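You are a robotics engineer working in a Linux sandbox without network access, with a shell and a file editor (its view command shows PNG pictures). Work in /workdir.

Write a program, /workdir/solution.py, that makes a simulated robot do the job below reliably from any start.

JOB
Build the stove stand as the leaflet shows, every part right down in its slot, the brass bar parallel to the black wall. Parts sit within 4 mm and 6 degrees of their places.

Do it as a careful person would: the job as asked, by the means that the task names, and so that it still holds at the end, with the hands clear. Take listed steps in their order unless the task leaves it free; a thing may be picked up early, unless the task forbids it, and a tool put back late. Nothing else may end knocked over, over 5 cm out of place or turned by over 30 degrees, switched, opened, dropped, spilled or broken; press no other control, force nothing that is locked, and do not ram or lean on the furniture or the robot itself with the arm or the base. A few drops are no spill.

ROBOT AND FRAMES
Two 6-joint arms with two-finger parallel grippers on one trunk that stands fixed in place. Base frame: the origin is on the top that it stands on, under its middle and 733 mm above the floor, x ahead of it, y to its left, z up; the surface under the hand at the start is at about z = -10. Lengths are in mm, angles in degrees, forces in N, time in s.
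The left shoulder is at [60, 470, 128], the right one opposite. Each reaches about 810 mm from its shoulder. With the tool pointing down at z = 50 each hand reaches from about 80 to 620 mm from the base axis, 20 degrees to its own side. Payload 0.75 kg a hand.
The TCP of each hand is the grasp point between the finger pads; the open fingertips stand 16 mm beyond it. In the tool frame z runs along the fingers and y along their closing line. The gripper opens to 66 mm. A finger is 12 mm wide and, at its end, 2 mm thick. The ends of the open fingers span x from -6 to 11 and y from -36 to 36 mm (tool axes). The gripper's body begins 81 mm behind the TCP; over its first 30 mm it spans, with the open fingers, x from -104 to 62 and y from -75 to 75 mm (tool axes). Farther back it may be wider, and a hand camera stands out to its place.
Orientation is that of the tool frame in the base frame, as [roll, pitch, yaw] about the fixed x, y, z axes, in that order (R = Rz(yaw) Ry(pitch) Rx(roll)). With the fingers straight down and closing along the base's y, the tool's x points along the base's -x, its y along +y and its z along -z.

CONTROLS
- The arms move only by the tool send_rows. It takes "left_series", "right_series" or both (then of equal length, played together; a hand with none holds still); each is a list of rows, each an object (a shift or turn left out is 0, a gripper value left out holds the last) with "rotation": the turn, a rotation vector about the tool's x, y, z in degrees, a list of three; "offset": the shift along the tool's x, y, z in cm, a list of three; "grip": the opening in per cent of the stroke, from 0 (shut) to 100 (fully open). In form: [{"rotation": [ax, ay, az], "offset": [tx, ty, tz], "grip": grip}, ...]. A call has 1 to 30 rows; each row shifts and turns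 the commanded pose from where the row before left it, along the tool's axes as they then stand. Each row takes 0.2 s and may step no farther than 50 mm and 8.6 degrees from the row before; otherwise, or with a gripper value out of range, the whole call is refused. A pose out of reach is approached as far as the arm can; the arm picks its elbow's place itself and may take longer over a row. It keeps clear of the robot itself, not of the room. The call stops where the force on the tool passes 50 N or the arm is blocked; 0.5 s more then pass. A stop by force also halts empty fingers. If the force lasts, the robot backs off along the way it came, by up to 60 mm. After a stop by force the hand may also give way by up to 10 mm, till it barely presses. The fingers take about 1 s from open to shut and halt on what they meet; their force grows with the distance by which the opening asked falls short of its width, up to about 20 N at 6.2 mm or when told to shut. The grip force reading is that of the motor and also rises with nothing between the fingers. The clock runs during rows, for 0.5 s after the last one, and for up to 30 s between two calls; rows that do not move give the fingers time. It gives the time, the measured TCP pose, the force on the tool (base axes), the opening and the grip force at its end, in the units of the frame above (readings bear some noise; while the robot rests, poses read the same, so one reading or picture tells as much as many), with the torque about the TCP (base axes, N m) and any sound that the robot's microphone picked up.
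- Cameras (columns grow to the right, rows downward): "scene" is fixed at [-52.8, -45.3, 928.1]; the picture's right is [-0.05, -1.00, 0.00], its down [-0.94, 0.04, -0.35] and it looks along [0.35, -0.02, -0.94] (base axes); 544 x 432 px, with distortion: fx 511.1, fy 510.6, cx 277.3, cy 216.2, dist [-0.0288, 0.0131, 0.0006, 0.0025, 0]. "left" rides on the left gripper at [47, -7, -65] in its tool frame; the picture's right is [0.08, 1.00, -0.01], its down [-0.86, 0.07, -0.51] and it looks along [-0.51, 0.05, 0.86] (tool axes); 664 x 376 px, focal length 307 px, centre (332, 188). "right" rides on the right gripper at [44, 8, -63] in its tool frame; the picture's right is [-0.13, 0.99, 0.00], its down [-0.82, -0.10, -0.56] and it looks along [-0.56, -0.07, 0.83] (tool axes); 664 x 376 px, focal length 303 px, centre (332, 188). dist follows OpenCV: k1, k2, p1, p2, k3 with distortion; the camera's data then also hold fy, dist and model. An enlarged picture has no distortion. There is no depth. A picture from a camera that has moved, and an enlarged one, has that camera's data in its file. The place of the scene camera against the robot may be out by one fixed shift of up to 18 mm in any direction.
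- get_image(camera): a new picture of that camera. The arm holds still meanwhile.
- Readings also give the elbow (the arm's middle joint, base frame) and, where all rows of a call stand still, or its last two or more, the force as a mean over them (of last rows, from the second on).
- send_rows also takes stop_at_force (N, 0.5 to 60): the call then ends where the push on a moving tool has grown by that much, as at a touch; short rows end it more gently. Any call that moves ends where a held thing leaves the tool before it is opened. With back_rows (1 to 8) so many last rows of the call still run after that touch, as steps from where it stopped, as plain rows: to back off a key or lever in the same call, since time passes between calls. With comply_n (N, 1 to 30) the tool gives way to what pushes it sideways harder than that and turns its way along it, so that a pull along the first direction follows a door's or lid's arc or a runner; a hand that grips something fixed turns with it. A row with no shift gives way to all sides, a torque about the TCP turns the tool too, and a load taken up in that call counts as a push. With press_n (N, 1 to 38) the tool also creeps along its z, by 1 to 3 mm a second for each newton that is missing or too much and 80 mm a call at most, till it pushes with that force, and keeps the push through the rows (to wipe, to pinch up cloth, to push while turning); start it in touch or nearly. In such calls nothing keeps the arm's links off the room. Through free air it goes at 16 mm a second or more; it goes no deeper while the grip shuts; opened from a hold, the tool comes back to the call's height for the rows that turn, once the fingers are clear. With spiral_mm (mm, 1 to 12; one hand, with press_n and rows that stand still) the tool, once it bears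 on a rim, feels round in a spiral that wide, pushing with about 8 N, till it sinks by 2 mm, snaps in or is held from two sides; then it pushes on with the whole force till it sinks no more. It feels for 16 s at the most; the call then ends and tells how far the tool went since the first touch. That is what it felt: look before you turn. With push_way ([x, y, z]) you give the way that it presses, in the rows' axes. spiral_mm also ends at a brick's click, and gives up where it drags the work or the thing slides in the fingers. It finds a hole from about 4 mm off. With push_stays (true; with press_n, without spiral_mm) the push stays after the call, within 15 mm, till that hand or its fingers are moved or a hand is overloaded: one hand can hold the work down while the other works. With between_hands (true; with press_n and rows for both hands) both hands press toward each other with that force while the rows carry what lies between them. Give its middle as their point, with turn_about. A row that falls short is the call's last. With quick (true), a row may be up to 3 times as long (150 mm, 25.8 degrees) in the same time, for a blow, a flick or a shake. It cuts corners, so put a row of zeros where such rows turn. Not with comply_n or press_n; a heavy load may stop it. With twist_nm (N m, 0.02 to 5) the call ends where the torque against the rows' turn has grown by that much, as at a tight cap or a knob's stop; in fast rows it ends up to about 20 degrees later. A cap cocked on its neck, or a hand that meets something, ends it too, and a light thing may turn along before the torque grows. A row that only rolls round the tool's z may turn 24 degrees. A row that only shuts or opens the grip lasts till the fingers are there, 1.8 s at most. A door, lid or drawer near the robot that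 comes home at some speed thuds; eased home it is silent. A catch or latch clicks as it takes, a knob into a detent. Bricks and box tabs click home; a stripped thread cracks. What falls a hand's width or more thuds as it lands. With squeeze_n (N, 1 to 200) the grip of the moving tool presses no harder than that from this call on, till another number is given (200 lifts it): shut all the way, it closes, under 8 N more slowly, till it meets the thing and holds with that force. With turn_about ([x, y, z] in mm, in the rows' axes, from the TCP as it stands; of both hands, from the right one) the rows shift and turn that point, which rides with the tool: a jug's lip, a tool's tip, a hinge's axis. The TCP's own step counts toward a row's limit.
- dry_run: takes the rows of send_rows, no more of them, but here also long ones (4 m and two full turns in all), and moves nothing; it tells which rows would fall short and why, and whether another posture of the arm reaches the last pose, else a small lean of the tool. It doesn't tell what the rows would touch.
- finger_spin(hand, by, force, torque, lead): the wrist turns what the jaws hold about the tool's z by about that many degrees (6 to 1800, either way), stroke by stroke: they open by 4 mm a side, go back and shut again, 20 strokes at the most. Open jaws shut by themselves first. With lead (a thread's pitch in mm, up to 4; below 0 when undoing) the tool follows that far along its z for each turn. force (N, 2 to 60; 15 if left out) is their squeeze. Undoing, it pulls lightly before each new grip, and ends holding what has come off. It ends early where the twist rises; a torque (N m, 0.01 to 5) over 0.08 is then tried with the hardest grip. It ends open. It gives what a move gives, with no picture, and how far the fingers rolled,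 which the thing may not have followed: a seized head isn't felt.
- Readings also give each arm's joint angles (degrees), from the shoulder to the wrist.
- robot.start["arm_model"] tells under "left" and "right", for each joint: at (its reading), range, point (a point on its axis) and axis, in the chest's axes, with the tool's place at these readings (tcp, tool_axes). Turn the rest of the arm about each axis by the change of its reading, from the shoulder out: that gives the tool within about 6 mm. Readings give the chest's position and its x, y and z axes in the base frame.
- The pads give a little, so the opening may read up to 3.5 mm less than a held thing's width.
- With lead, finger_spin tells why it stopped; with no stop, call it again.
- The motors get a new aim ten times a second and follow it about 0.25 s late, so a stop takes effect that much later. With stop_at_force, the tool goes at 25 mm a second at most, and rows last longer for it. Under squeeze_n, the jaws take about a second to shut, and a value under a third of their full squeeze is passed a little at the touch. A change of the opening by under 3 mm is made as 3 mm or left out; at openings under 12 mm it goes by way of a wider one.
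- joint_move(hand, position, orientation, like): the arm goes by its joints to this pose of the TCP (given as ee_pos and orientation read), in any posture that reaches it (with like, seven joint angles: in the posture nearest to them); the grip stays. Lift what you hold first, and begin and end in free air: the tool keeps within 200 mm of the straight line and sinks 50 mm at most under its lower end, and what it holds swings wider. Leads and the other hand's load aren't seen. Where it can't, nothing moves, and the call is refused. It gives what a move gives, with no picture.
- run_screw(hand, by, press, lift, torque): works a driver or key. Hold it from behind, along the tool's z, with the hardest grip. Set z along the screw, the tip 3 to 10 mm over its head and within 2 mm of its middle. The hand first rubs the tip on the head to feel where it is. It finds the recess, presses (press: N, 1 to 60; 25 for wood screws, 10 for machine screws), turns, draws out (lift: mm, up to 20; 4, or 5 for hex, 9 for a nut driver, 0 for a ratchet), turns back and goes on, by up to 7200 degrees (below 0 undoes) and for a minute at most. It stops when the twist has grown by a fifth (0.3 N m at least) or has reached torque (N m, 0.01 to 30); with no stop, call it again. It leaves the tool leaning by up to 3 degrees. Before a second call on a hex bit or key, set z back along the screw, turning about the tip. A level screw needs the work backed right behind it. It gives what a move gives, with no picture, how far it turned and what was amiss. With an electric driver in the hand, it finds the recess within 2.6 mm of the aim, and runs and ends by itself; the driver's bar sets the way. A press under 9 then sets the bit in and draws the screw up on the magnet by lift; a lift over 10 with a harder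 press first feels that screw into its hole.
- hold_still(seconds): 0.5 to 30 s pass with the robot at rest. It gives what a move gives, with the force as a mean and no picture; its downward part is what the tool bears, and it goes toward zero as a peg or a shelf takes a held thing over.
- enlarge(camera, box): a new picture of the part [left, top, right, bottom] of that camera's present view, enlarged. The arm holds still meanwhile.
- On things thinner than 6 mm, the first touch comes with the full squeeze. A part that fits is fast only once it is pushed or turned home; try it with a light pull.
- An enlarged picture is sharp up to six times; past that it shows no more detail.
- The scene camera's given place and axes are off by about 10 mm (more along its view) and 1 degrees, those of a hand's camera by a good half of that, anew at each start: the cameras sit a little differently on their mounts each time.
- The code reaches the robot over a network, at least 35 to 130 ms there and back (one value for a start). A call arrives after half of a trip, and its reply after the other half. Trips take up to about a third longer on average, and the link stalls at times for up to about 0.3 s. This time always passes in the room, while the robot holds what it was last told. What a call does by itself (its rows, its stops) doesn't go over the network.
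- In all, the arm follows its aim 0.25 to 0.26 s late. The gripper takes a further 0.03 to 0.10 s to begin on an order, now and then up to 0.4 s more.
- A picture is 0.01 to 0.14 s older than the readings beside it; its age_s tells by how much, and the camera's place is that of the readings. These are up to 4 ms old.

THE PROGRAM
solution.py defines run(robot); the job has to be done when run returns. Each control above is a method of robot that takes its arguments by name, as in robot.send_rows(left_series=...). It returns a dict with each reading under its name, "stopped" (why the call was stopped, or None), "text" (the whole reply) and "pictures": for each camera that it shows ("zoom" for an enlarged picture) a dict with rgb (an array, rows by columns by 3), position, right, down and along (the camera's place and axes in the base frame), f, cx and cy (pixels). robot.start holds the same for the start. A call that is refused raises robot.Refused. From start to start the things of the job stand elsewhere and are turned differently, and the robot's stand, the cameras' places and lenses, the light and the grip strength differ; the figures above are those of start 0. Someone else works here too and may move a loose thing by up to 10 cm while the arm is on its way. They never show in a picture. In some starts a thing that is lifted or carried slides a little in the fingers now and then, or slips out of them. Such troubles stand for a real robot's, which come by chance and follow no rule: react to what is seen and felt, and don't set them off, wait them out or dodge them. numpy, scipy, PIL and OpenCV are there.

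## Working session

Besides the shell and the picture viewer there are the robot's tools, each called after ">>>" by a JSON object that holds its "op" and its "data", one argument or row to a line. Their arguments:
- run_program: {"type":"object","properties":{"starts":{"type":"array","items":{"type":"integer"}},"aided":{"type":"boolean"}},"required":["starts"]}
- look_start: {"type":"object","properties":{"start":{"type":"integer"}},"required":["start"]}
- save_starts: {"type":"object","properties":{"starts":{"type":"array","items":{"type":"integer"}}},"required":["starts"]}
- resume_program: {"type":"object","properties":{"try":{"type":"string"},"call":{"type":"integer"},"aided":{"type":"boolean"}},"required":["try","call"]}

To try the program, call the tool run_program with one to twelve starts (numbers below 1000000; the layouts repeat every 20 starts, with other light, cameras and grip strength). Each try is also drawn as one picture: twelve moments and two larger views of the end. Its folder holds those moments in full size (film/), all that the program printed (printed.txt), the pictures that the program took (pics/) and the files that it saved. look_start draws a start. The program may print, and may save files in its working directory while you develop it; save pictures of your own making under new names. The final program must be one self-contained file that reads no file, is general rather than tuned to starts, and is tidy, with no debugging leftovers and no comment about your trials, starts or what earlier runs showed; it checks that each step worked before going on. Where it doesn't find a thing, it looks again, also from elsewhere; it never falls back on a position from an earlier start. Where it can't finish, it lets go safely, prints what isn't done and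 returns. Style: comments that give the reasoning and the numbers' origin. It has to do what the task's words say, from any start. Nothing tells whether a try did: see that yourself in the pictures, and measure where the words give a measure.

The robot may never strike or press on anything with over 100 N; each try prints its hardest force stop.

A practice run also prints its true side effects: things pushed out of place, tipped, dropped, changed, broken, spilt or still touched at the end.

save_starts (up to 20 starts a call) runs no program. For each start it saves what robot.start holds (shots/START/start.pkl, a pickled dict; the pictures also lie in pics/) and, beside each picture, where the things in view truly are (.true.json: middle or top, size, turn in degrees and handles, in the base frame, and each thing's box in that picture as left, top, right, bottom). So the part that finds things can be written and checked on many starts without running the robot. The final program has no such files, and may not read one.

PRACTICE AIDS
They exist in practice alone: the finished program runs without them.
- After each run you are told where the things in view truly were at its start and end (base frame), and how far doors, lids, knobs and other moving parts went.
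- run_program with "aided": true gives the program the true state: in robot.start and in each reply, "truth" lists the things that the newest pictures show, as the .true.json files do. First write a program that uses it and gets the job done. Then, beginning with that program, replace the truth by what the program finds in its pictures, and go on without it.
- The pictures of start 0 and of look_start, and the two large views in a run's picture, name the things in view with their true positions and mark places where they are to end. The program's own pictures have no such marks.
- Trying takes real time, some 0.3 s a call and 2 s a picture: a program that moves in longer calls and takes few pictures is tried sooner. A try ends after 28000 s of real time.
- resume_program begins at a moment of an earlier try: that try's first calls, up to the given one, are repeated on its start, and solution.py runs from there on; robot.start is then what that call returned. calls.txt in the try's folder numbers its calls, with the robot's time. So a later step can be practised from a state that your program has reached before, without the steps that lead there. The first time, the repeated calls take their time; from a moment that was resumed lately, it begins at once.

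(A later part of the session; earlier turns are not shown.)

View /tmp/m1.png

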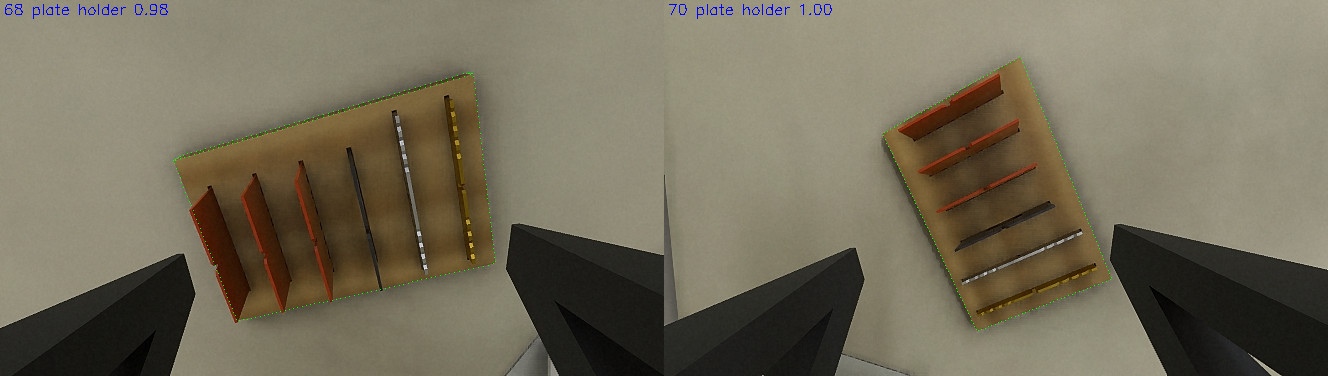

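```bash
cd /workdir && ls && wc -l src/* && diff -r old/src030 src
```

```text
__pycache__
data
dev
drops.sh
mk.sh
mont.py
old
pics
runs
shots
solution.py
src
start0
sumr.sh
tab.py
  342 src/a_geom.py
  188 src/b_vision.py
   82 src/bb_overhead.py
  279 src/c_arm.py
  221 src/d_scene.py
  282 src/e_survey.py
  306 src/f_handle.py
  106 src/g_drag.py
   78 src/h_rescue.py
  113 src/z_job.py
 1997 total
diff -r old/src030/a_geom.py src/a_geom.py
192c192
< WALL_HALF, WALL_HEIGHT, NOTCH_DEPTH = 47, 70, 12
---
> WALL_HALF, WALL_HEIGHT, NOTCH_DEPTH, PORT_HALF = 47, 70, 12, 24
250c250
<     under = [(24, 0)] if port else [(0, 0)]
---
>     under = [(PORT_HALF, 0)] if port else [(0, 0)]
diff -r old/src030/bb_overhead.py src/bb_overhead.py
8c8
<            "red": (-25, 17, .35, 1), "grey": (0, 361, -1, .28)}
---
>            "red": (-25, 22, .5, 1), "grey": (0, 361, -1, .28)}
diff -r old/src030/d_scene.py src/d_scene.py
11a12
>         self.offered = False    # whether one hand holds it up for the other to take
33a35,37
>     def tilt(self):
>         return np.arccos(min(1, abs(self.pose()[2, 2]))) / DEG
> 
35c39
<         return bool(abs(self.pose()[2, 2]) < 0.7)
---
>         return bool(self.tilt() > 45)
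40,41c44,45
<     def width(self):
<         """Between the fingers."""
---
>     def width(self, grip=DOWN):
>         """Between the fingers. Only plates are ever taken along their x or z."""
43c47
<         return 2 * half * self.scale
---
>         return abs(grip[:3, 1]) @ (WALL_HALF - PORT_HALF, 2 * half, BAR_HEIGHT) * self.scale
61a66,82
>     def makeshift_grips(self):
>         """Grips that get a fallen part off the table, but not into its seat."""
>         s, face = self.scale, turn(X, 90 * DEG) @ shift(z=3)
>         if self.kind == "post":
>             tips = [shift(z=z * s) @ turn(Y, 90 * DEG) for z in (35, 20)]
>         elif self.kind == "bar":                        # from edge to edge
>             tips = [shift(x * s, 0, self.height / 2) @ face for x in (15, -15, 41, -41)]
>         elif self.kind == "wall" and not self.lies():   # at a lower corner, under its neighbour
>             tips = [shift(WALL_HALF * s - 8, 0, 22 * s) @ turn(Y, 55 * DEG)]
>         elif self.name == "black wall":                 # across a leg beside its port
>             tips = [shift(i * (WALL_HALF + PORT_HALF) / 2 * s, 0, 20 * s) @ face @ turn(Z, 90 * DEG)
>                     for i in (-1, 1)]
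>         else:
>             tips = []
>         for (k, tip), pitch, R in product(enumerate(tips), (0, -12, 12), turns(2)):
>             yield k // 2 + abs(pitch) / 40, tip @ turn(Y, pitch * DEG) @ R @ DOWN @ pose(-FINGERTIP)
> 
92a114
>         thing.offered = False
144,145c166,167
<         if blocked:
<             partner = self.other(arm)
---
>         partner = self.other(arm)
>         if blocked and not self.on(partner):
184c206
<         """The spread of a loose thing's pose. One that has fallen onto another may lean."""
---
>         """The spread of a loose thing's pose. Unless it rests on the table, it may lean."""
186,187c208,209
<         leans = thing.lies() and thing.middle()[2] > self.table + thing.width() / 2 + 7
<         height, tilt = (6, 9) if leans else (3, 0.6)
---
>         raised = thing.tilt() > 15 and thing.middle()[2] > self.table + thing.width() / 2 + 7
>         height, tilt = (6, 9) if raised or thing.offered else (3, 0.6)
diff -r old/src030/e_survey.py src/e_survey.py
119c119,121
<          "burner": Looks("purple", 15, 50, .08, .7), "post": Looks("grey", 18, 15, .3, .77)}
---
>          "burner": Looks("purple", 15, 50, .08, .7), "post": Looks("grey", 18, 15, .3, .77),
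>          "brass bar": Looks("brass", 10, 15, .5, .8), "steel bar": Looks("grey", 10, 15, .5, .8),
>          "black wall": Looks("grey", 10, 50, .5, .75), "red wall": Looks("red", 10, 50, .5, .75)}
149c151,152
<         lying = shift(z=thing.width() / 2) @ turn(Y, 90 * DEG) @ shift(z=-thing.height / 2)
---
>         lying = (shift(z=thing.width() / 2) @ turn(X if thing.flat else Y, 90 * DEG)
>                  @ shift(z=-thing.height / 2))
152c155
<                   "dish": groups}[thing.kind]
---
>                   "dish": groups}.get(thing.kind, [fallen])
160,161c163,166
<     # A holder's long edges and its row of slots also fit some way along from its true place.
<     slips = range(-60, 61, 15) if thing.kind == "holder" else [0]
---
>     # A holder's long edges and its row of slots also fit some way along from its true place,
>     # and a bar's outline also fits upside down.
>     variants = {"holder": [shift(x) for x in range(-60, 61, 15)],
>                 "bar": [np.eye(4), about(thing.height / 2 * Z, DOWN)]}.get(thing.kind, [np.eye(4)])
164,165c169,170
<         fit = max((scene.fit(thing, scene.doubt(thing, 8, 3), [view], thing.pose() @ shift(x))
<                    for x in slips), key=lambda fit: fit.count * fit.support)
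---
>         fit = max((scene.fit(thing, scene.doubt(thing, 8, 3), [view], thing.pose() @ T)
>                    for T in variants), key=lambda fit: fit.count * fit.support)
```

```bash
cd /workdir && cat src/a_geom.py src/b_vision.py
```

```text
"""Builds the stove stand: dish, burner, posts, red walls, black wall, brass bar, steel bar.

The fits leave about half a millimetre, while the arms are read millimetres and degrees off. So
everything is measured against the work itself, by fitting the parts' edges to the pictures of the
two hand cameras: one hand carries a part while the other watches from the side.

Lengths are in mm. A pose is a 4 x 4 matrix; a twist is a shift followed by a rotation vector.
"""
from collections import namedtuple
from contextlib import suppress
from copy import copy
from functools import cached_property
from itertools import islice, product

import cv2
import numpy as np
from numpy.linalg import inv, norm
from scipy.optimize import least_squares
from scipy.spatial import ConvexHull
from scipy.spatial.transform import Rotation

DEG = np.pi / 180
X, Y, Z = np.eye(3)


# ---------------------------------------------------------------- geometry

def pose(position=(0, 0, 0), axes=np.eye(3)):
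    T = np.eye(4)
    T[:3, :3], T[:3, 3] = axes, position
    return T


def shift(x=0, y=0, z=0):
    return pose((x, y, z))


def twist(v):
    return pose(v[:3], cv2.Rodrigues(np.array(v[3:], float))[0])


def untwist(T):
    return np.r_[T[:3, 3], Rotation.from_matrix(T[:3, :3]).as_rotvec()]


def turn(axis, angle):
    return twist(np.concatenate([(0, 0, 0), axis * angle]))


def about(point, T):
    """The motion T with its centre of rotation at a point."""
    return pose(point) @ T @ pose(-np.asarray(point))


def apply(T, points):
    return points @ T[:3, :3].T + T[:3, 3]


def blend(A, B, share):
    """The pose that lies a share of the straight way from A to B."""
    return A @ twist(share * untwist(inv(A) @ B))


def turns(count):
    """Equal turns about z that make up a full one."""
    return [turn(Z, 2 * np.pi * k / count) for k in range(count)]


def angle_between(A, B):
    return norm(untwist(inv(A) @ B)[3:])


def yaw_of(T):
    return np.arctan2(T[1, 0], T[0, 0])


def unit(v):
    return v / (norm(v, axis=-1, keepdims=True) + 1e-12)


def spread(x, y, z, roll, pitch, yaw):
    """Standard deviations of a pose along and about its own axes, from mm and degrees."""
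    return np.array([x, y, z, roll * DEG, pitch * DEG, yaw * DEG])


def rectangle(half_x, half_y, z, x=0, y=0):
    signs = [(-1, -1), (1, -1), (1, 1), (-1, 1), (-1, -1)]
    return np.array([(x + i * half_x, y + j * half_y, z) for i, j in signs], float)


def circle(radius, z, sides=60):
    angles = np.linspace(0, 2 * np.pi, sides + 1)
    return np.c_[radius * np.cos(angles), radius * np.sin(angles), np.full(sides + 1, z)]


def solid(*outlines):
    """The convex hull of some outlines, as planes (a, b, c, d) that are negative inside."""
    return np.unique(ConvexHull(np.vstack(outlines)).equations.round(6), axis=0)


def block(half_x, half_y, bottom, top, x=0, y=0):
    return solid(rectangle(half_x, half_y, bottom, x, y), rectangle(half_x, half_y, top, x, y))


def clearance(points, solids):
    """About how far the nearest of the points stays from the solids; negative inside."""
    return min((points @ s[:, :3].T + s[:, 3]).max(axis=1).min() for s in solids)


def hidden(points, eye, solids):
    """Which points have a solid between them and the eye."""
    result = np.zeros(len(points), bool)
    for planes in solids:
        # Solids count as 0.1 mm smaller, so that an edge isn't hidden by the face that it lies on.
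        near = points @ planes[:, :3].T + planes[:, 3] + 0.1
        slope = eye @ planes[:, :3].T + planes[:, 3] + 0.1 - near
        crossing = -near / np.where(slope == 0, 1e-9, slope)
        enters = np.where(slope < 0, crossing, 0).max(axis=1)
        leaves = np.where(slope >= 0, crossing, 1).min(axis=1)
        result |= enters < leaves
    return result


class Shape:
    """Points along a thing's edges, the edges' directions there, and its bulk as convex solids."""

    def __init__(self, points=(), directions=(), solids=()):
        self.points = np.reshape(points, (-1, 3))
        self.directions = np.reshape(directions, (-1, 3))
        self.solids = list(solids)

    @classmethod
    def drawn(cls, lines, solids, step):
        points, directions = [], []
        for line in lines:
            for a, b in zip(line[:-1], line[1:]):
                count = max(1, round(norm(b - a) / step))
                points += [a + (b - a) * (i + 0.5) / count for i in range(count)]
                directions += [unit(b - a)] * count
        return cls(points, directions, solids)

    @cached_property
    def bounds(self):
        return self.points.min(axis=0), self.points.max(axis=0)

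    def at(self, T):
        back = inv(T)
        return Shape(apply(T, self.points), self.directions @ T[:3, :3].T,
                     [s @ back for s in self.solids])

    def scaled(self, factor):
        return Shape(self.points * factor, self.directions,
                     [s * (1, 1, 1, factor) for s in self.solids])

    def grown(self, margin):
        return Shape(self.points, self.directions, [s - (0, 0, 0, margin) for s in self.solids])

    def thinned(self, step):
        return Shape(self.points[::step], self.directions[::step], self.solids)

    def __add__(self, other):
        return Shape(np.vstack([self.points, other.points]),
                     np.vstack([self.directions, other.directions]), self.solids + other.solids)


def distance(shape, others):
    """How far a shape stays from some others, up to 30 mm."""
    result = 30
    for other in others:
        if np.all(np.maximum(shape.bounds[0] - other.bounds[1],
                             other.bounds[0] - shape.bounds[1]) < 30):
            result = min(result, clearance(shape.points, other.solids),
                         clearance(other.points, shape.solids))
    return result


# ---------------------------------------------------------------- the kit

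# The parts in the order of the leaflet's steps.
PLATES = ["red wall"] * 3 + ["black wall", "brass bar", "steel bar"]
ORDER = ["dish", "burner"] + ["post"] * 4 + PLATES

# The proportions are measured in enlarged pictures, for a foot 150 wide. The kit's size varies
# as a whole and is found at run time. Each thing's origin is the middle of its underside.
FOOT_TOP = 24
SOCKET_OFFSET = 52
SOCKET_FLOOR = 5
RECESS_FLOOR = 18
DISH_RADIUS, DISH_HEIGHT, DISH_FLOOR = 29, 16, 2
BURNER_RADIUS, BURNER_HEIGHT = 26.5, 36
POST_HALF, POST_HEIGHT = 9, 93
WALL_HALF, WALL_HEIGHT, NOTCH_DEPTH, PORT_HALF = 47, 70, 12, 24
BAR_HALF, BAR_HEIGHT = 64, 22
PLATE_HALF = 1.25
POST_SLOTS = (-75, -25, 25, 75)
PLATE_SLOTS = (-95, -57, -19, 19, 57, 95)
SLOT_FLOOR = {"post": 6, "wall": 6, "bar": 12}
CORNERS = list(product((-1, 1), repeat=2))


def foot_shape():
    sockets = [rectangle(9.4, 9.4, FOOT_TOP, i * SOCKET_OFFSET, j * SOCKET_OFFSET)
               for i, j in CORNERS]
    return (Shape.drawn([rectangle(74.9, 74.9, FOOT_TOP), circle(30, FOOT_TOP)],
                        [block(75, 75, 0, FOOT_TOP)], 4)
            + Shape.drawn(sockets, [], 2))


def holder_shape(half_x, half_y, height):
    top = rectangle(half_x, half_y, height)
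    uprights = [np.array([p, p * (1, 1, 0)]) for p in top[:4]]
    return Shape.drawn([top, top * (1, 1, 0), *uprights], [block(half_x, half_y, 0, height)], 4)


def dish_shape():
    lines = [circle(DISH_RADIUS, DISH_HEIGHT), circle(DISH_RADIUS - 1, DISH_HEIGHT),
             circle(DISH_RADIUS, 0)]
    return Shape.drawn(lines, [solid(lines[0], lines[2])], 3)


def burner_shape():
    lines = [circle(20.5, BURNER_HEIGHT), circle(BURNER_RADIUS, 28), circle(BURNER_RADIUS, 5)]
    return Shape.drawn(lines, [solid(*(line[::2] for line in lines))], 3)


def post_shape():
    """A square bar with a groove 3.7 wide and 5 deep down each side."""
    h, lip, core = POST_HALF, 1.85, POST_HALF - 5
    side = np.array([(h, -h, 0), (h, -lip, 0), (core, -lip, 0), (core, lip, 0), (h, lip, 0),
                     (h, h, 0)])
    up = Z * POST_HEIGHT
    lines = [side, side + up] + [np.array([p, p + up]) for p in side[[0, 1, 4]]]
    solids = [block((h - lip) / 2, (h - lip) / 2, 0, POST_HEIGHT, i * (h + lip) / 2,
                    j * (h + lip) / 2) for i, j in CORNERS]
    return Shape.drawn([apply(R, line) for R in turns(4) for line in lines],
                       solids + [block(core, core, 0, POST_HEIGHT)], 2)


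def plate_shape(half_profile, half_length, height):
    """A plate along x, from the right half of its outline as (x, z)."""
    half = np.array([(x, PLATE_HALF, z) for x, z in half_profile])
    lines = [half * (i, j, 1) for i, j in CORNERS]
    lines += [np.array([(i * half_length, y, z) for y in (-PLATE_HALF, PLATE_HALF)])
              for i in (-1, 1) for z in (0, height)]
    return Shape.drawn(lines, [block(half_length, PLATE_HALF, 0, height)], 1.6)


def wall_shape(port):
    h = WALL_HEIGHT
    under = [(PORT_HALF, 0)] if port else [(0, 0)]
    notch = [(4.9, h), (1.9, h - 3), (1.9, h - NOTCH_DEPTH), (0, h - NOTCH_DEPTH)]
    return plate_shape(under + [(WALL_HALF, 0), (WALL_HALF, h)] + notch, WALL_HALF, h)


def bar_shape(lap_on_top):
    """A bar with four teeth at each end of its top, and a lap half way through its middle."""
    h = BAR_HEIGHT
    teeth = [p for x in (56, 46, 36, 26) for p in ((x + 3, h), (x, h - 2), (x - 3, h))]
    rest = [(BAR_HALF, 0), (BAR_HALF, h)] + teeth
    if lap_on_top:
        profile = [(0, 0)] + rest + [(3.9, h), (1.8, h - 2), (1.8, h / 2), (0, h / 2)]
    else:
        profile = [(0, h / 2), (1.8, h / 2), (1.8, 2), (3.9, 0)] + rest + [(0, h)]
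    return plate_shape(profile, BAR_HALF, h)


SHAPES = {
    "foot": foot_shape(),
    "post holder": holder_shape(105, 30, 22),
    "plate holder": holder_shape(115, 75, 20),
    "dish": dish_shape(),
    "burner": burner_shape(),
    "post": post_shape(),
    "red wall": wall_shape(port=False),
    "black wall": wall_shape(port=True),
    "brass bar": bar_shape(lap_on_top=True),
    "steel bar": bar_shape(lap_on_top=False),
}

# How far above its seat a part begins to enter it, and its play while it stands in a slot.
ENTRY = {"dish": FOOT_TOP - RECESS_FLOOR, "burner": DISH_HEIGHT - DISH_FLOOR,
         "post": FOOT_TOP - SOCKET_FLOOR, "wall": SOCKET_FLOOR + POST_HEIGHT - FOOT_TOP,
         "bar": NOTCH_DEPTH}
# How far a part's ends lie from its middle, and how much they may be off along and across it.
SLACK = {"dish": (0, .8, .8), "burner": (0, 1.2, 1.2), "post": (POST_HALF, .7, .7),
         "wall": (WALL_HALF, 1, .6), "bar": (SOCKET_OFFSET, .6, .8)}
PLAY = {"dish": spread(1, 1, 2, 2, 2, .1), "burner": spread(1.5, 1.5, 2, 2, 2, .1),
        "post": spread(1, 1, 1, 1, 1, 4), "wall": spread(1.5, 1, 1, 2.5, .5, .7),
        "bar": spread(1.5, 1, 1, 3, .5, .7)}


# ---------------------------------------------------------------- the gripper

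STROKE = 66
FINGERTIP = np.array([2.5, 0, 16])      # middle of the fingers' ends in the tool frame
JOINT_LEVERS = np.array([500, 400, 300, 200, 200, 100])     # the hand's way per radian, roughly
DOWN = turn(Y, np.pi)                   # fingers straight down, camera towards the base's -x


def finger_shape(gap, margin=0.0):
    """The two wedges as the hand's own camera sees them; the slopes are fitted to its pictures."""
    lines, solids = [], []
    for side in (-1, 1):
        mirror = np.array([1, side, 1])
        near, far = np.array([(7.5, gap / 2 - 0.13, 16), (-2.45, gap / 2 - 0.13, 16)])
        outer = near + 1.67 * Y
        lines += [np.array(line) * mirror for line in (
            (near, far), (outer, outer + 14 * np.array([0.2, 0.44, -1])),
            (far, far + 22 * np.array([-0.36, 0.1, -1])))]
        tip = rectangle(5 + margin, 0.9 + margin, 16 + margin, 2.5, gap / 2 + 0.8)
        root = rectangle(32 + margin, 22 + margin, -81, -5, gap / 2 + 22)
        solids.append(solid(tip * mirror, root * mirror))
    return Shape.drawn(lines, solids, 1)


def gripper_body():
    """The finger rails across y, the bracket along x, the camera under its end, and the wrist."""
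    boxes = [(30, 75, -120, -81, 0), (88, 28, -160, -81, -26), (16, 20, -81, -55, 50),
             (32, 40, -215, -160, 0)]
    lines = [rectangle(x, y, z, middle) for x, y, *ends, middle in boxes for z in ends]
    return Shape.drawn(lines, [block(*box) for box in boxes], 12)


GRIPPER_BODY = gripper_body()


def gripper_shape(gap):
    return finger_shape(gap).thinned(3) + GRIPPER_BODY


def bulk(*outlines):
    return Shape.drawn(outlines, [solid(*outlines)], 15)


FOREARM = bulk(*(rectangle(42, 48, z) for z in range(-40, 341, 38)))     # from the elbow on
# The robot's own standing parts: the scene camera's pole with its base, which leans back from the
# origin, and each arm's base plate and column.
ROBOT_STANDS = [bulk(circle(60, -10, 12), circle(45, 130, 12)),
                bulk(circle(30, 130, 12), circle(30, 450, 12) - 80 * X)] + [
    shape.at(shift(y=side * 470)) for side in (-1, 1) for shape in (
        bulk(rectangle(155, 123, -10, 5), rectangle(155, 123, 15, 5)),
        bulk(circle(75, 0, 12), circle(75, 170, 12)).at(shift(60)))]


# ---------------------------------------------------------------- fitting shapes to pictures

BINS = 8        # classes of edge direction, 22.5 degrees each


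def direction_bin(normals):
    return np.round(np.arctan2(normals[..., 1], normals[..., 0]) / np.pi * BINS).astype(int) % BINS


def colour_gradient(image):
    """Per pixel, the slope (levels per px) of the colour channel that changes most."""
    dx = cv2.Sobel(image, cv2.CV_32F, 1, 0, scale=1 / 8)
    dy = cv2.Sobel(image, cv2.CV_32F, 0, 1, scale=1 / 8)
    channel = (dx * dx + dy * dy).argmax(axis=2)[..., None]
    return [np.take_along_axis(d, channel, 2)[..., 0] for d in (dx, dy)]


def edge_distances(dx, dy, threshold):
    """For each class of direction, each pixel's distance to the nearest edge running that way."""
    gain = 100
    edges = cv2.Canny((dx * gain).astype(np.int16), (dy * gain).astype(np.int16),
                      threshold * gain, 1.7 * threshold * gain, L2gradient=True)
    rows, columns = np.nonzero(edges)
    classes = np.arctan2(dy[rows, columns], dx[rows, columns]) / np.pi * BINS
    maps = []
    for k in range(BINS):
        chosen = abs((classes - k + BINS / 2) % BINS - BINS / 2) < 1
        blank = np.ones(edges.shape, np.uint8)
        blank[rows[chosen], columns[chosen]] = 0
        maps.append(cv2.distanceTransform(blank, cv2.DIST_L2, 3))
    return np.minimum(maps, 1000)


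class View:
    """One picture, with its camera's pose in whichever frame is being worked in."""

    def __init__(self, picture, camera, fingers):
        self.rgb = np.asarray(picture["rgb"])
        self.size = np.array(self.rgb.shape[1::-1])
        self.f = picture["f"]
        # cx and cy count from the picture's corner, array indices from the first pixel's middle.
        self.centre = np.array([picture["cx"], picture["cy"]]) - 0.5
        self.camera = camera
        self.fingers = fingers      # solids in the camera's frame

    def moved(self, camera, fingers):
        """The same picture with better knowledge of where it was taken from."""
        view = copy(self)
        view.camera, view.fingers = camera, fingers
        return view

    @cached_property
    def image(self):
        return cv2.GaussianBlur(self.rgb.astype(np.float32), (0, 0), 0.8)

    @cached_property
    def gradient(self):
        return colour_gradient(self.image)

    @cached_property
    def threshold(self):
        """The weakest slope that counts as an edge. Most pixels show nothing but the grain."""
        return max(1.0, 2.6 * float(np.percentile(np.hypot(*self.gradient)[::3, ::3], 40)))

    @cached_property
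    def distances(self):
        return edge_distances(*self.gradient, self.threshold)

    def project(self, points):
        local = apply(inv(self.camera), points)
        return self.centre + self.f * local[..., :2] / np.maximum(local[..., 2:], 5)

    def shows(self, points, solids=()):
        pixels = self.project(points)
        shown = np.all((pixels > 3) & (pixels < self.size - 4), axis=1)
        shown[shown] = ~hidden(apply(inv(self.camera), points[shown]), np.zeros(3), self.fingers)
        shown[shown] = ~hidden(points[shown], self.camera[:3, 3], solids)
        return shown

    def sample(self, pixels):
        pixels = np.asarray(pixels, np.float32)
        return cv2.remap(self.image, pixels[..., 0], pixels[..., 1], cv2.INTER_LINEAR,
                         borderMode=cv2.BORDER_REPLICATE)

    def linearise(self, T, points, directions):
        """The edge points' pixels, their normals, and how the pixels follow a twist of T."""
        pixels = self.project(apply(T, points))
        along = unit(self.project(apply(T, points + 0.01 * directions)) - pixels)
        flow = np.stack([(self.project(apply(T @ twist(1e-4 * e), points)) - pixels) / 1e-4
                         for e in np.eye(6)], axis=2)
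        return pixels, along[:, ::-1] * (1, -1), flow

    def edge_offsets(self, pixels, normals, reach):
        """How far along each normal the picture has an edge, to a fraction of a pixel, or inf."""
        steps = np.arange(-reach - 1.5, reach + 1.6, 0.5)
        line = pixels[:, None] + steps[:, None] * normals[:, None]
        along = (normals[:, ::-1] * (1, -1))[:, None]
        profile = np.mean([self.sample(line + k * along) for k in (-1.5, 0, 1.5)], axis=0)
        slope = abs(profile[:, 4:] - profile[:, :-4]).max(axis=2) / 2
        before, here, after = slope[:, :-2], slope[:, 1:-1], slope[:, 2:]
        steps = steps[3:-3]
        peaks = (here >= before) & (here > after) & (here > 0.8 * self.threshold)
        merit = peaks * here * np.exp(-(steps / reach) ** 2)
        best = np.arange(len(pixels)), merit.argmax(axis=1)
        bend = np.minimum(before[best] - 2 * here[best] + after[best], -1e-6)
        offsets = steps[best[1]] + 0.25 * (before[best] - after[best]) / bend
        return np.where(peaks[best], offsets, np.inf)


class Fit:
    """The pose near a guess at which a shape's edges lie best on the edges in some views.

    sigma is the guess's spread and cover holds the solids that may be in the way. Afterwards,
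    support is the share of the visible edge points that the pictures bear out, and count is the
    number of those points. Fits are compared by their merit, which also weighs the guess.
    """

    def __init__(self, shape, guess, sigma, views, cover=(), trials=1500):
        self.shape, self.guess, self.sigma = shape, guess, sigma
        self.views, self.cover = views, list(cover)
        results = [self.refine(T) for T in (guess, self.search(trials))]
        self.merit, self.support, self.count, self.pose = max(results, key=lambda r: r[0])

    def visible(self, T, most):
        """For each view, up to so many of the edge points that it shows, with their directions."""
        placed = self.shape.at(T)
        for view in self.views:
            shown = np.flatnonzero(view.shows(placed.points, placed.solids + self.cover))
            if len(shown) >= 8:
                shown = shown[np.linspace(0, len(shown) - 1, min(most, len(shown))).astype(int)]
                yield view, self.shape.points[shown], self.shape.directions[shown]

    def search(self, trials):
        """Breeds random poses from coarse to fine; a local fit would stick on a parallel edge."""
        seen = list(self.visible(self.guess, 150 // len(self.views) + 20))
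        if not seen:
            return self.guess
        linear = [view.linearise(self.guess, points, ways) for view, points, ways in seen]
        flow = np.vstack([f for *_, f in linear]) * self.sigma
        moments, axes = np.linalg.eigh(np.einsum("nki,nkj->ij", flow, flow) / len(flow))
        pixels_per_sigma = np.sqrt(np.maximum(moments, 1e-9))
        tolerance = max(1.5, 0.6 * pixels_per_sigma[-1])
        random = np.random.default_rng(0)
        tries = random.normal(size=(trials, 6)) * 1.2
        tries[0] = 0
        while True:
            twists = tries * self.sigma
            turns = Rotation.from_rotvec(twists[:, 3:]).as_matrix().transpose(0, 2, 1)
            hits = []
            for (view, points, _), (_, normals, _) in zip(seen, linear):
                pixels = view.project(apply(self.guess, points @ turns + twists[:, None, :3]))
                pixels = np.clip(pixels + 0.5, 0, view.size - 1).astype(int)
                gaps = view.distances[direction_bin(normals), pixels[..., 1], pixels[..., 0]]
                hits.append(np.maximum(0, 1 - gaps / (1.5 * tolerance)))
            merit = np.hstack(hits).mean(axis=1) - 0.002 * (tries ** 2).sum(axis=1)
            parents = tries[np.argsort(-merit)[:trials // 60]]
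            if tolerance <= 1.0:
                break
            tolerance = max(1.0, 0.65 * tolerance)
            steps = random.normal(size=(len(parents), 24, 6))
            steps *= np.minimum(0.6, 0.7 * tolerance / pixels_per_sigma)
            tries = np.vstack([parents, (parents[:, None] + steps @ axes.T).reshape(-1, 6)])
        return self.guess @ twist(parents[0] * self.sigma)

    def refine(self, T):
        """Robust Gauss-Newton steps on the distances to the edges, held by the guess."""
        seen = list(self.visible(T, 500))
        if not seen:
            return 0.0, 0.0, 0, T
        for reach in (4, 3, 3, 2, 2, 2):
            slopes, offsets = [], []
            for view, points, directions in seen:
                pixels, normals, flow = view.linearise(T, points, directions)
                slopes.append(np.einsum("nk,nki->ni", normals, flow))
                offsets.append(view.edge_offsets(pixels, normals, reach))
            slopes, offsets = np.vstack(slopes), np.concatenate(offsets)
            found = np.isfinite(offsets)
            slopes, offsets, step = slopes[found], offsets[found], np.zeros(6)
            stray = untwist(inv(self.guess) @ T) / self.sigma
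            for _ in range(3):
                weighted = slopes.T / (1 + ((offsets - slopes @ step) / (reach / 4)) ** 2)
                information = weighted @ slopes + np.diag(self.sigma ** -2.0)
                step = np.linalg.solve(information, weighted @ offsets - stray / self.sigma)
            T = T @ twist(step)
        count = int((abs(offsets - slopes @ step) < 1.2).sum())
        return count / len(found) - 0.004 * stray @ stray, count / len(found), count, T
```

```bash
cd /workdir && cat src/bb_overhead.py src/c_arm.py
```

```text
# ---------------------------------------------------------------- searching the table

CELL = 3        # mm; about one pixel of a picture from across the table
# Ranges of hue (degrees) and saturation, wide enough for the cameras' colour casts.
COLOURS = {"wood": (12, 50, .33, .8), "brass": (24, 62, .6, 1), "purple": (255, 335, .25, 1),
           "red": (-25, 22, .5, 1), "grey": (0, 361, -1, .28)}


def coloured(rgb, colour):
    hue, saturation, _ = cv2.split(cv2.cvtColor(rgb, cv2.COLOR_RGB2HSV))
    first, last, palest, deepest = COLOURS[colour]
    return ((hue - first) % 360 < last - first) & (saturation > palest) & (saturation <= deepest)


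def smoothed(values, width):
    return cv2.blur(values, (round(width / CELL),) * 2)


class Overhead:
    """What some views show of a stretch of the table, laid out as if seen from straight above.

    An edge that truly lies at a given height falls on the same cells from every side. The
    leaflet's drawings of the parts don't.
    """

    def __init__(self, views, middle, half, cover=()):
        self.views, self.cover, self.levels = views, list(cover), {}
        spans = [np.arange(m - h, m + h, CELL) for m, h in zip(middle, half)]
        self.cells = np.stack(np.meshgrid(*spans, [0.0], indexing="ij"), axis=-1)[:, :, 0]

    def level(self, z):
        """Each view laid out at a height, and each one's say over each cell."""
        size = self.cells.shape[1::-1]
        coarse = self.cells[2::4, 2::4] + z * Z
        images = [view.sample(view.project(self.cells + z * Z)) for view in self.views]
        shown = [view.shows(coarse.reshape(-1, 3), self.cover).reshape(coarse.shape[:2])
                 for view in self.views]
        shown = np.array([cv2.resize(np.float32(s), size) > 0.9 for s in shown], np.float32)
        return zip(images, shown / (shown.sum(axis=0) + 0.3))

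    def edges(self, z):
        """For each direction, how much better than its surroundings each cell shows an edge."""
        if z not in self.levels:
            total = np.zeros((BINS, *self.cells.shape[:2]), np.float32)
            for image, say in self.level(z):
                if say.any():
                    hits = np.maximum(0, 1 - edge_distances(*colour_gradient(image), 2) / 2.5)
                    total += say * (hits - np.array([smoothed(h, 45) for h in hits]) / 2)
            self.levels[z] = total
        return self.levels[z]

    def tint(self, colour, z):
        """The share of the views in which each cell has a colour."""
        return sum(say * coloured(image, colour) for image, say in self.level(z))

    def read(self, values, points):
        index = np.round((points - self.cells[0, 0])[:, :2] / CELL).astype(int)
        return values[tuple(np.clip(index, 0, np.array(values.shape) - 1).T)]

    def scores(self, shape):
        """How well a shape's level edges that show from above are borne out, at each cell."""
        chosen = np.flatnonzero((abs(shape.directions[:, 2]) < 0.2)
                                & ~hidden(shape.points * (0.98, 0.98, 1), 1e5 * Z, shape.solids))
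        chosen = chosen[::len(chosen) // 100 + 1]
        total = np.zeros(self.cells.shape[:2], np.float32)
        for (x, y, z), way in zip(shape.points[chosen], shape.directions[chosen]):
            hits = self.edges(4 * round(z / 4))[direction_bin(way[:2] * (-1, 1))]
            total += cv2.warpAffine(hits, np.array([[1, 0, -y / CELL], [0, 1, -x / CELL]]),
                                    hits.shape[::-1], flags=cv2.INTER_NEAREST)
        return total / len(chosen)

    def find(self, shape, rests, bonus=0, count=3):
        """The best places for a shape in any of some poses over the origin, with their scores."""
        best, which = np.full(self.cells.shape[:2], -1.0), np.zeros(self.cells.shape[:2], int)
        for k, rest in enumerate(rests):
            scores = self.scores(shape.at(rest)) + bonus
            best, which = np.maximum(best, scores), np.where(scores > best, k, which)
        peaks = np.argwhere(best == cv2.dilate(best, np.ones((21, 21))))
        peaks = sorted(map(tuple, peaks), key=lambda cell: -best[cell])[:count]
        return [(best[cell], pose(self.cells[cell]) @ rests[which[cell]]) for cell in peaks]


# ---------------------------------------------------------------- the arms

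# Friction and sag about cancel on the way down. Going up they add, and leave the joints this far
# behind, as the readings show. The run-up to a pose is longer than that lag in each joint.
RISING = np.array([0, -1.0, -0.85, 0, 0.45, 0]) * DEG
LEAD = np.array([-0.15, -0.2, -0.3, -0.2, -0.1, -0.15]) * DEG
RUN_UP = np.array([1.5, -2.8, -2.2, 3, 2.2, 3]) * DEG


class Trouble(Exception):
    """A step didn't work."""


class Arm:
    """One arm with its camera.

    Joint angles are counted alike for both arms: swing, the upper arm's lean from upright, the
    elbow's bend, and the wrist's roll, bend and roll. A "true" pose is one with the calibration
    of the joints applied; the motors' readings and aims are without it.
    """

    def __init__(self, robot, side, readings):
        self.robot, self.side, self.readings = robot, side, readings
        model = robot.start["arm_model"][side]
        shoulder, elbow, wrist = np.array(model["point"])[[1, 3, 5]]
        self.shoulder = shoulder + robot.start["chest position"]
        self.links = norm([elbow - shoulder, wrist - elbow, model["tcp"] - wrist], axis=1)
        self.outward = np.sign(self.shoulder[1])
        self.calibration = np.zeros(10)     # six joint offsets and the sag of joints 2 to 5
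        self.aim = self.read()              # the commanded pose, which the robot doesn't report
        self.lead = LEAD.copy()             # by how much each joint's aim must exceed its goal
        picture = robot.start["pictures"][side]
        axes = Rotation.from_matrix(np.c_[picture["right"], picture["down"], picture["along"]])
        self.mount = inv(self.read()) @ pose(picture["position"], axes.as_matrix())
        self.lens = View(picture, np.eye(4), [])

    # ---- kinematics

    def forward(self, q):
        upper, fore, hand = self.links
        out = upper * np.sin(q[1]) + fore * np.sin(q[1] + q[2])
        up = upper * np.cos(q[1]) + fore * np.cos(q[1] + q[2])
        return (pose(self.shoulder) @ turn(Z, q[0]) @ shift(out, 0, up) @ turn(Y, q[1] + q[2])
                @ turn(Z, q[3]) @ turn(Y, q[4]) @ turn(Z, q[5]) @ shift(z=hand))

    def wrist(self, T):
        """The way from the shoulder to the wrist."""
        return T[:3, 3] - self.links[2] * T[:3, 2] - self.shoulder

    def inverse(self, T):
        upper, fore, _ = self.links
        x, y, z = self.wrist(T)
        cosine = (x * x + y * y + z * z - upper ** 2 - fore ** 2) / (2 * upper * fore)
        bend = np.arccos(np.clip(cosine, -1, 1))
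        lean = (np.arctan2(np.hypot(x, y), z)
                - np.arctan2(fore * np.sin(bend), upper + fore * np.cos(bend)))
        swing = np.arctan2(y, x)
        R = turn(Y, -lean - bend) @ turn(Z, -swing) @ T
        return np.array([swing, lean, bend, np.arctan2(R[1, 2], R[0, 2]),
                         np.arccos(np.clip(R[2, 2], -1, 1)), np.arctan2(R[2, 1], -R[2, 0])])

    @staticmethod
    def joint_error(q, calibration):
        """True minus read joint angles: an offset, and a sag that grows with the weight's lever."""
        fore = q[1] + q[2]
        hand = np.cos(fore) * np.cos(q[3]) * np.sin(q[4]) + np.sin(fore) * np.cos(q[4])
        levers = [0, (np.sin(q[1]) + np.sin(fore)) / 2, np.sin(fore) + 0.3 * hand,
                  -np.sin(fore) * np.sin(q[3]) * np.sin(q[4]), hand, 0]
        return calibration[:6] + np.r_[0, calibration[6:], 0] * levers

    def corrected(self, q):
        """Where the tool truly is at some joint readings."""
        return self.forward(q + self.joint_error(q, self.calibration))

    def motors(self, T):
        """The joint readings at which the tool truly is at T."""
        q = self.inverse(T)
        rough = q - self.joint_error(q, self.calibration)
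        return q - self.joint_error(rough, self.calibration)

    def strain(self, T):
        """How close a true pose comes to the arm's limits: 0 is easy, over 1 is out of reach."""
        if norm(self.wrist(T)) > self.links[:2].sum() - 6:
            return 1 + norm(self.wrist(T)) - self.links[:2].sum() + 6
        _, lean, bend, roll, nod, spin = self.motors(T) / DEG
        # Each joint's angle, where it gets uncomfortable, and its limit less a few degrees.
        ranges = [(lean, 68, 78), (bend, 45, 16), (bend, 135, 152), (nod, 35, 15), (nod, 112, 122),
                  (abs(roll), 70, 110), (abs(spin), 160, 170)]
        return max(0, *((angle - easy) / (limit - easy) for angle, easy, limit in ranges))

    def within_reach(self, T, strain=0.85):
        """T, leant outward as far as it takes for the wrist to get there."""
        axis = unit(np.cross(T[:3, 3] - self.shoulder, Z))
        leant = [about(T[:3, 3], turn(axis, angle * DEG)) @ T for angle in range(0, 61, 4)]
        return min(leant, key=lambda U: max(self.strain(U), strain))

    def bearing(self, point):
        return np.arctan2(*(point - self.shoulder)[1::-1])

    def viewpoint(self, target, distance, lean=0, heading=0, spin=0):
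        """The tool's pose at which the camera sees a target just clear of the fingertips.

        The tool leans outward, is turned about the vertical and spun about itself (degrees).
        """
        T = (turn(Z, self.bearing(target) + heading * DEG) @ turn(Y, -lean * DEG)
             @ turn(Z, spin * DEG) @ DOWN)
        ray = unit(FINGERTIP + 12 * X - self.mount[:3, 3])
        return pose(target - apply(T, self.mount[:3, 3] + distance * ray)) @ T

    def folded(self, swing=0, lean=10, radius=260):
        """A pose high up and near the shoulder, swung inward by some degrees."""
        return (pose(self.shoulder) @ turn(Z, -self.outward * swing * DEG) @ shift(radius, 0, 180)
                @ turn(Y, -lean * DEG) @ DOWN)

    # ---- readings

    def read(self):
        axes = Rotation.from_euler("xyz", self.readings[self.side + "_orientation"], degrees=True)
        return pose(self.readings[self.side + "_ee_pos"], axes.as_matrix())

    def joints(self):
        return self.inverse(self.read())

    def pose(self):
        return self.corrected(self.joints())

    def gap(self):
        return self.readings[self.side + "_finger_gap"]

    def force(self):
        return np.array(self.readings[self.side + "_contact_force"])

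    def would_see(self, T, points, cover=()):
        """The share of some points that the camera would show with the open hand at T."""
        view = self.lens.moved(T @ self.mount, finger_shape(STROKE, 3).at(inv(self.mount)).solids)
        return view.shows(points, cover).mean()

    def look(self, points=None, margin=0.0):
        """A picture of all that the camera sees, or enlarged on some points (base frame)."""
        camera = self.pose() @ self.mount
        size = self.lens.size
        middle, share = size / 2, 1.0
        if points is not None:
            local = apply(inv(camera), points)
            pixels = self.lens.project(np.vstack([local - margin * (X + Y),
                                                  local + margin * (X + Y)]))
            low, high = np.clip([pixels.min(axis=0), pixels.max(axis=0)], 0, size)
            share = max(1 / 6, *((high - low) / size))      # no sharper beyond six times
            middle = np.clip((low + high) / 2, size * share / 2, size * (1 - share / 2))
        box = np.r_[middle - size * share / 2, middle + size * share / 2].round().astype(int)
        reply = self.robot.enlarge(camera=self.side, box=box.tolist())
        fingers = finger_shape(self.gap(), margin=0.6).at(inv(self.mount))
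        return View(reply["pictures"]["zoom"], camera, fingers.solids)

    # ---- motion

    def send(self, rows):
        try:
            reply = self.robot.send_rows(**{self.side + "_series": rows})
        except self.robot.Refused as refusal:
            raise Trouble(f"a move was refused ({refusal})") from refusal
        self.readings.update(reply)
        return reply

    def rows(self, aims):
        steps = [untwist(inv(a) @ b) for a, b in zip([self.aim] + aims, aims)]
        return [{"offset": (s[:3] / 10).tolist(), "rotation": (s[3:] / DEG).tolist()}
                for s in steps]

    def reset_aim(self):
        """Rows are relative to the commanded pose; only this control sets it outright."""
        keys = {"position": "_ee_pos", "orientation": "_orientation", "like": "_joint angles"}
        self.aim = self.read()
        with suppress(self.robot.Refused):
            self.readings.update(self.robot.joint_move(
                hand=self.side, **{k: self.readings[self.side + v] for k, v in keys.items()}))

    def follow(self, aims):
        """Sends one row per aim, and one at rest for the motors to catch up."""
        aims = aims + aims[-1:]
        for first in range(0, len(aims), 30):
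            batch = aims[first:first + 30]
            reply = self.send(self.rows(batch))
            self.aim = batch[-1]
            if reply["stopped"] or "short by" in reply["text"]:
                self.reset_aim()
                if reply["stopped"]:
                    raise Trouble(reply["stopped"].split(";")[0])
                break

    @staticmethod
    def line(A, B, speed):
        """Aims along the straight way from A to B at a speed in mm/s; a row lasts 0.2 s."""
        way = untwist(inv(A) @ B)
        count = int(np.ceil(max(norm(way[:3]) / (0.2 * speed), norm(way[3:]) / (5 * DEG), 0.1)))
        return [blend(A, B, (i + 1) / count) for i in range(count)]

    def nudge(self, way, speed=35):
        """Shifts the aim. Straight down, this keeps the joints' friction as approach() left it."""
        end = self.forward(self.motors(pose(way) @ self.corrected(self.inverse(self.aim))))
        self.follow(self.line(self.aim, end, speed))

    def lift(self, height):
        """Goes straight up from where the tool is."""
        ends = [self.forward(self.motors(T) + RISING)
                for T in (self.pose(), self.within_reach(shift(z=height) @ self.pose(), 1))]
        self.follow(self.line(self.aim, ends[0], 80) + self.line(*ends, 50))

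    def approach(self, end, run_up):
        """Comes down to some joint aims in free air, each joint from the same side as ever.

        Friction then leaves the joints equally short each time, and the lead makes up for it.
        """
        aims = [self.forward(end + share * run_up) for share in (1, 0.7, 0.4, 0.17, 0)]
        self.follow(self.line(self.aim, aims[0], 130) + aims)

    def reach(self, T):
        self.approach(self.motors(T) + self.lead, RUN_UP)
        self.lead = np.clip(self.lead + 0.4 * (self.motors(T) - self.joints()), -DEG, DEG)

    def align(self, T, point, misfit):
        """Repeats the approach until misfit(), in which 1 stands for the play, is small enough.

        The first joint scatters most, so once it is near it is left stuck. The wrist then steers
        the point (tool frame) sideways and turns it about the vertical.
        """
        def error(U):
            return np.r_[(apply(U, point) - apply(T, point))[:2], untwist(U @ inv(T))[5]]

        goal = self.motors(T)
        for _ in range(2):
            if abs(self.joints() - goal)[0] > 0.3 * DEG:
                self.reach(T)
        slopes = np.array([(error(self.corrected(goal + 1e-4 * e)) - error(self.corrected(goal)))
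                           / 1e-4 for e in np.eye(6)]).T
        end = np.r_[self.joints()[0], (goal + self.lead)[1:]]
        expected = slopes[:, 0] * (end - goal)[0]
        for attempt in range(10):
            if misfit() < 0.75 + 0.07 * attempt and abs((self.pose() - T)[2, 3]) < 4:
                break
            end[3:] -= np.clip(np.linalg.solve(slopes[:, 3:], expected), -DEG, DEG)
            self.approach(end, RUN_UP * (0, 1, 1, 1, 1, 1))
            note("  align", error(self.pose()) * (1, 1, 1 / DEG), (self.pose() - T)[2, 3], misfit())
            expected = error(self.pose()) * max(0.35, 0.7 - 0.15 * attempt)

    def drag(self, path):
        """Pulls along true poses, and tells whether the load came along.

        The soft joints are aimed ahead by as much as they give way. The first one stalls when it is
        8 degrees behind its aim, and a foot that slides freely takes 8 to 25 N.
        """
        lead, gain = self.lead, np.array([0.5, 0, 0, 0.8, 0.8, 0.8])
        for T in path + path[-1:]:
            ahead = np.clip(self.motors(T) + lead - self.joints(), -7 * DEG, 7 * DEG)
            self.follow(self.line(self.aim, self.forward(self.joints() + ahead), 50))
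            lead = lead + gain * (self.motors(T) - self.joints())
            note("drag", d6(inv(T) @ self.pose()), lead / DEG, self.force())
            if norm(self.force()) > 30 or norm((self.pose() - T)[:3, 3]) > 25:
                return False
        return True

    def swing(self, *poses):
        """Moves through true poses joint by joint, which keeps to the joints' ranges."""
        knots = np.array([self.inverse(self.aim)] + [self.motors(T) + RISING for T in poses])
        fine = np.vstack([knots[:1]] + [np.linspace(a, b, 13)[1:]
                                        for a, b in zip(knots, knots[1:])])
        tools = [self.forward(q) for q in fine]
        steps = np.array([untwist(inv(a) @ b) for a, b in zip(tools, tools[1:])])
        # Eased in and out, the fastest row is 1.57 times the mean of 24 mm or 5 degrees.
        cost = np.maximum(norm(steps[:, :3], axis=1) / 24, norm(steps[:, 3:], axis=1) / (5 * DEG))
        done = np.r_[0, np.cumsum(cost + 1e-9)]
        shares = (1 - np.cos(np.linspace(0, np.pi, int(done[-1]) + 4)[1:])) / 2
        path = np.array([np.interp(shares * done[-1], done, joint) for joint in fine.T]).T
        self.follow([self.forward(q) for q in path])

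    def open_to(self, gap):
        self.send([{"grip": float(np.clip(100 * gap / STROKE, 0, 100))}, {}])
```

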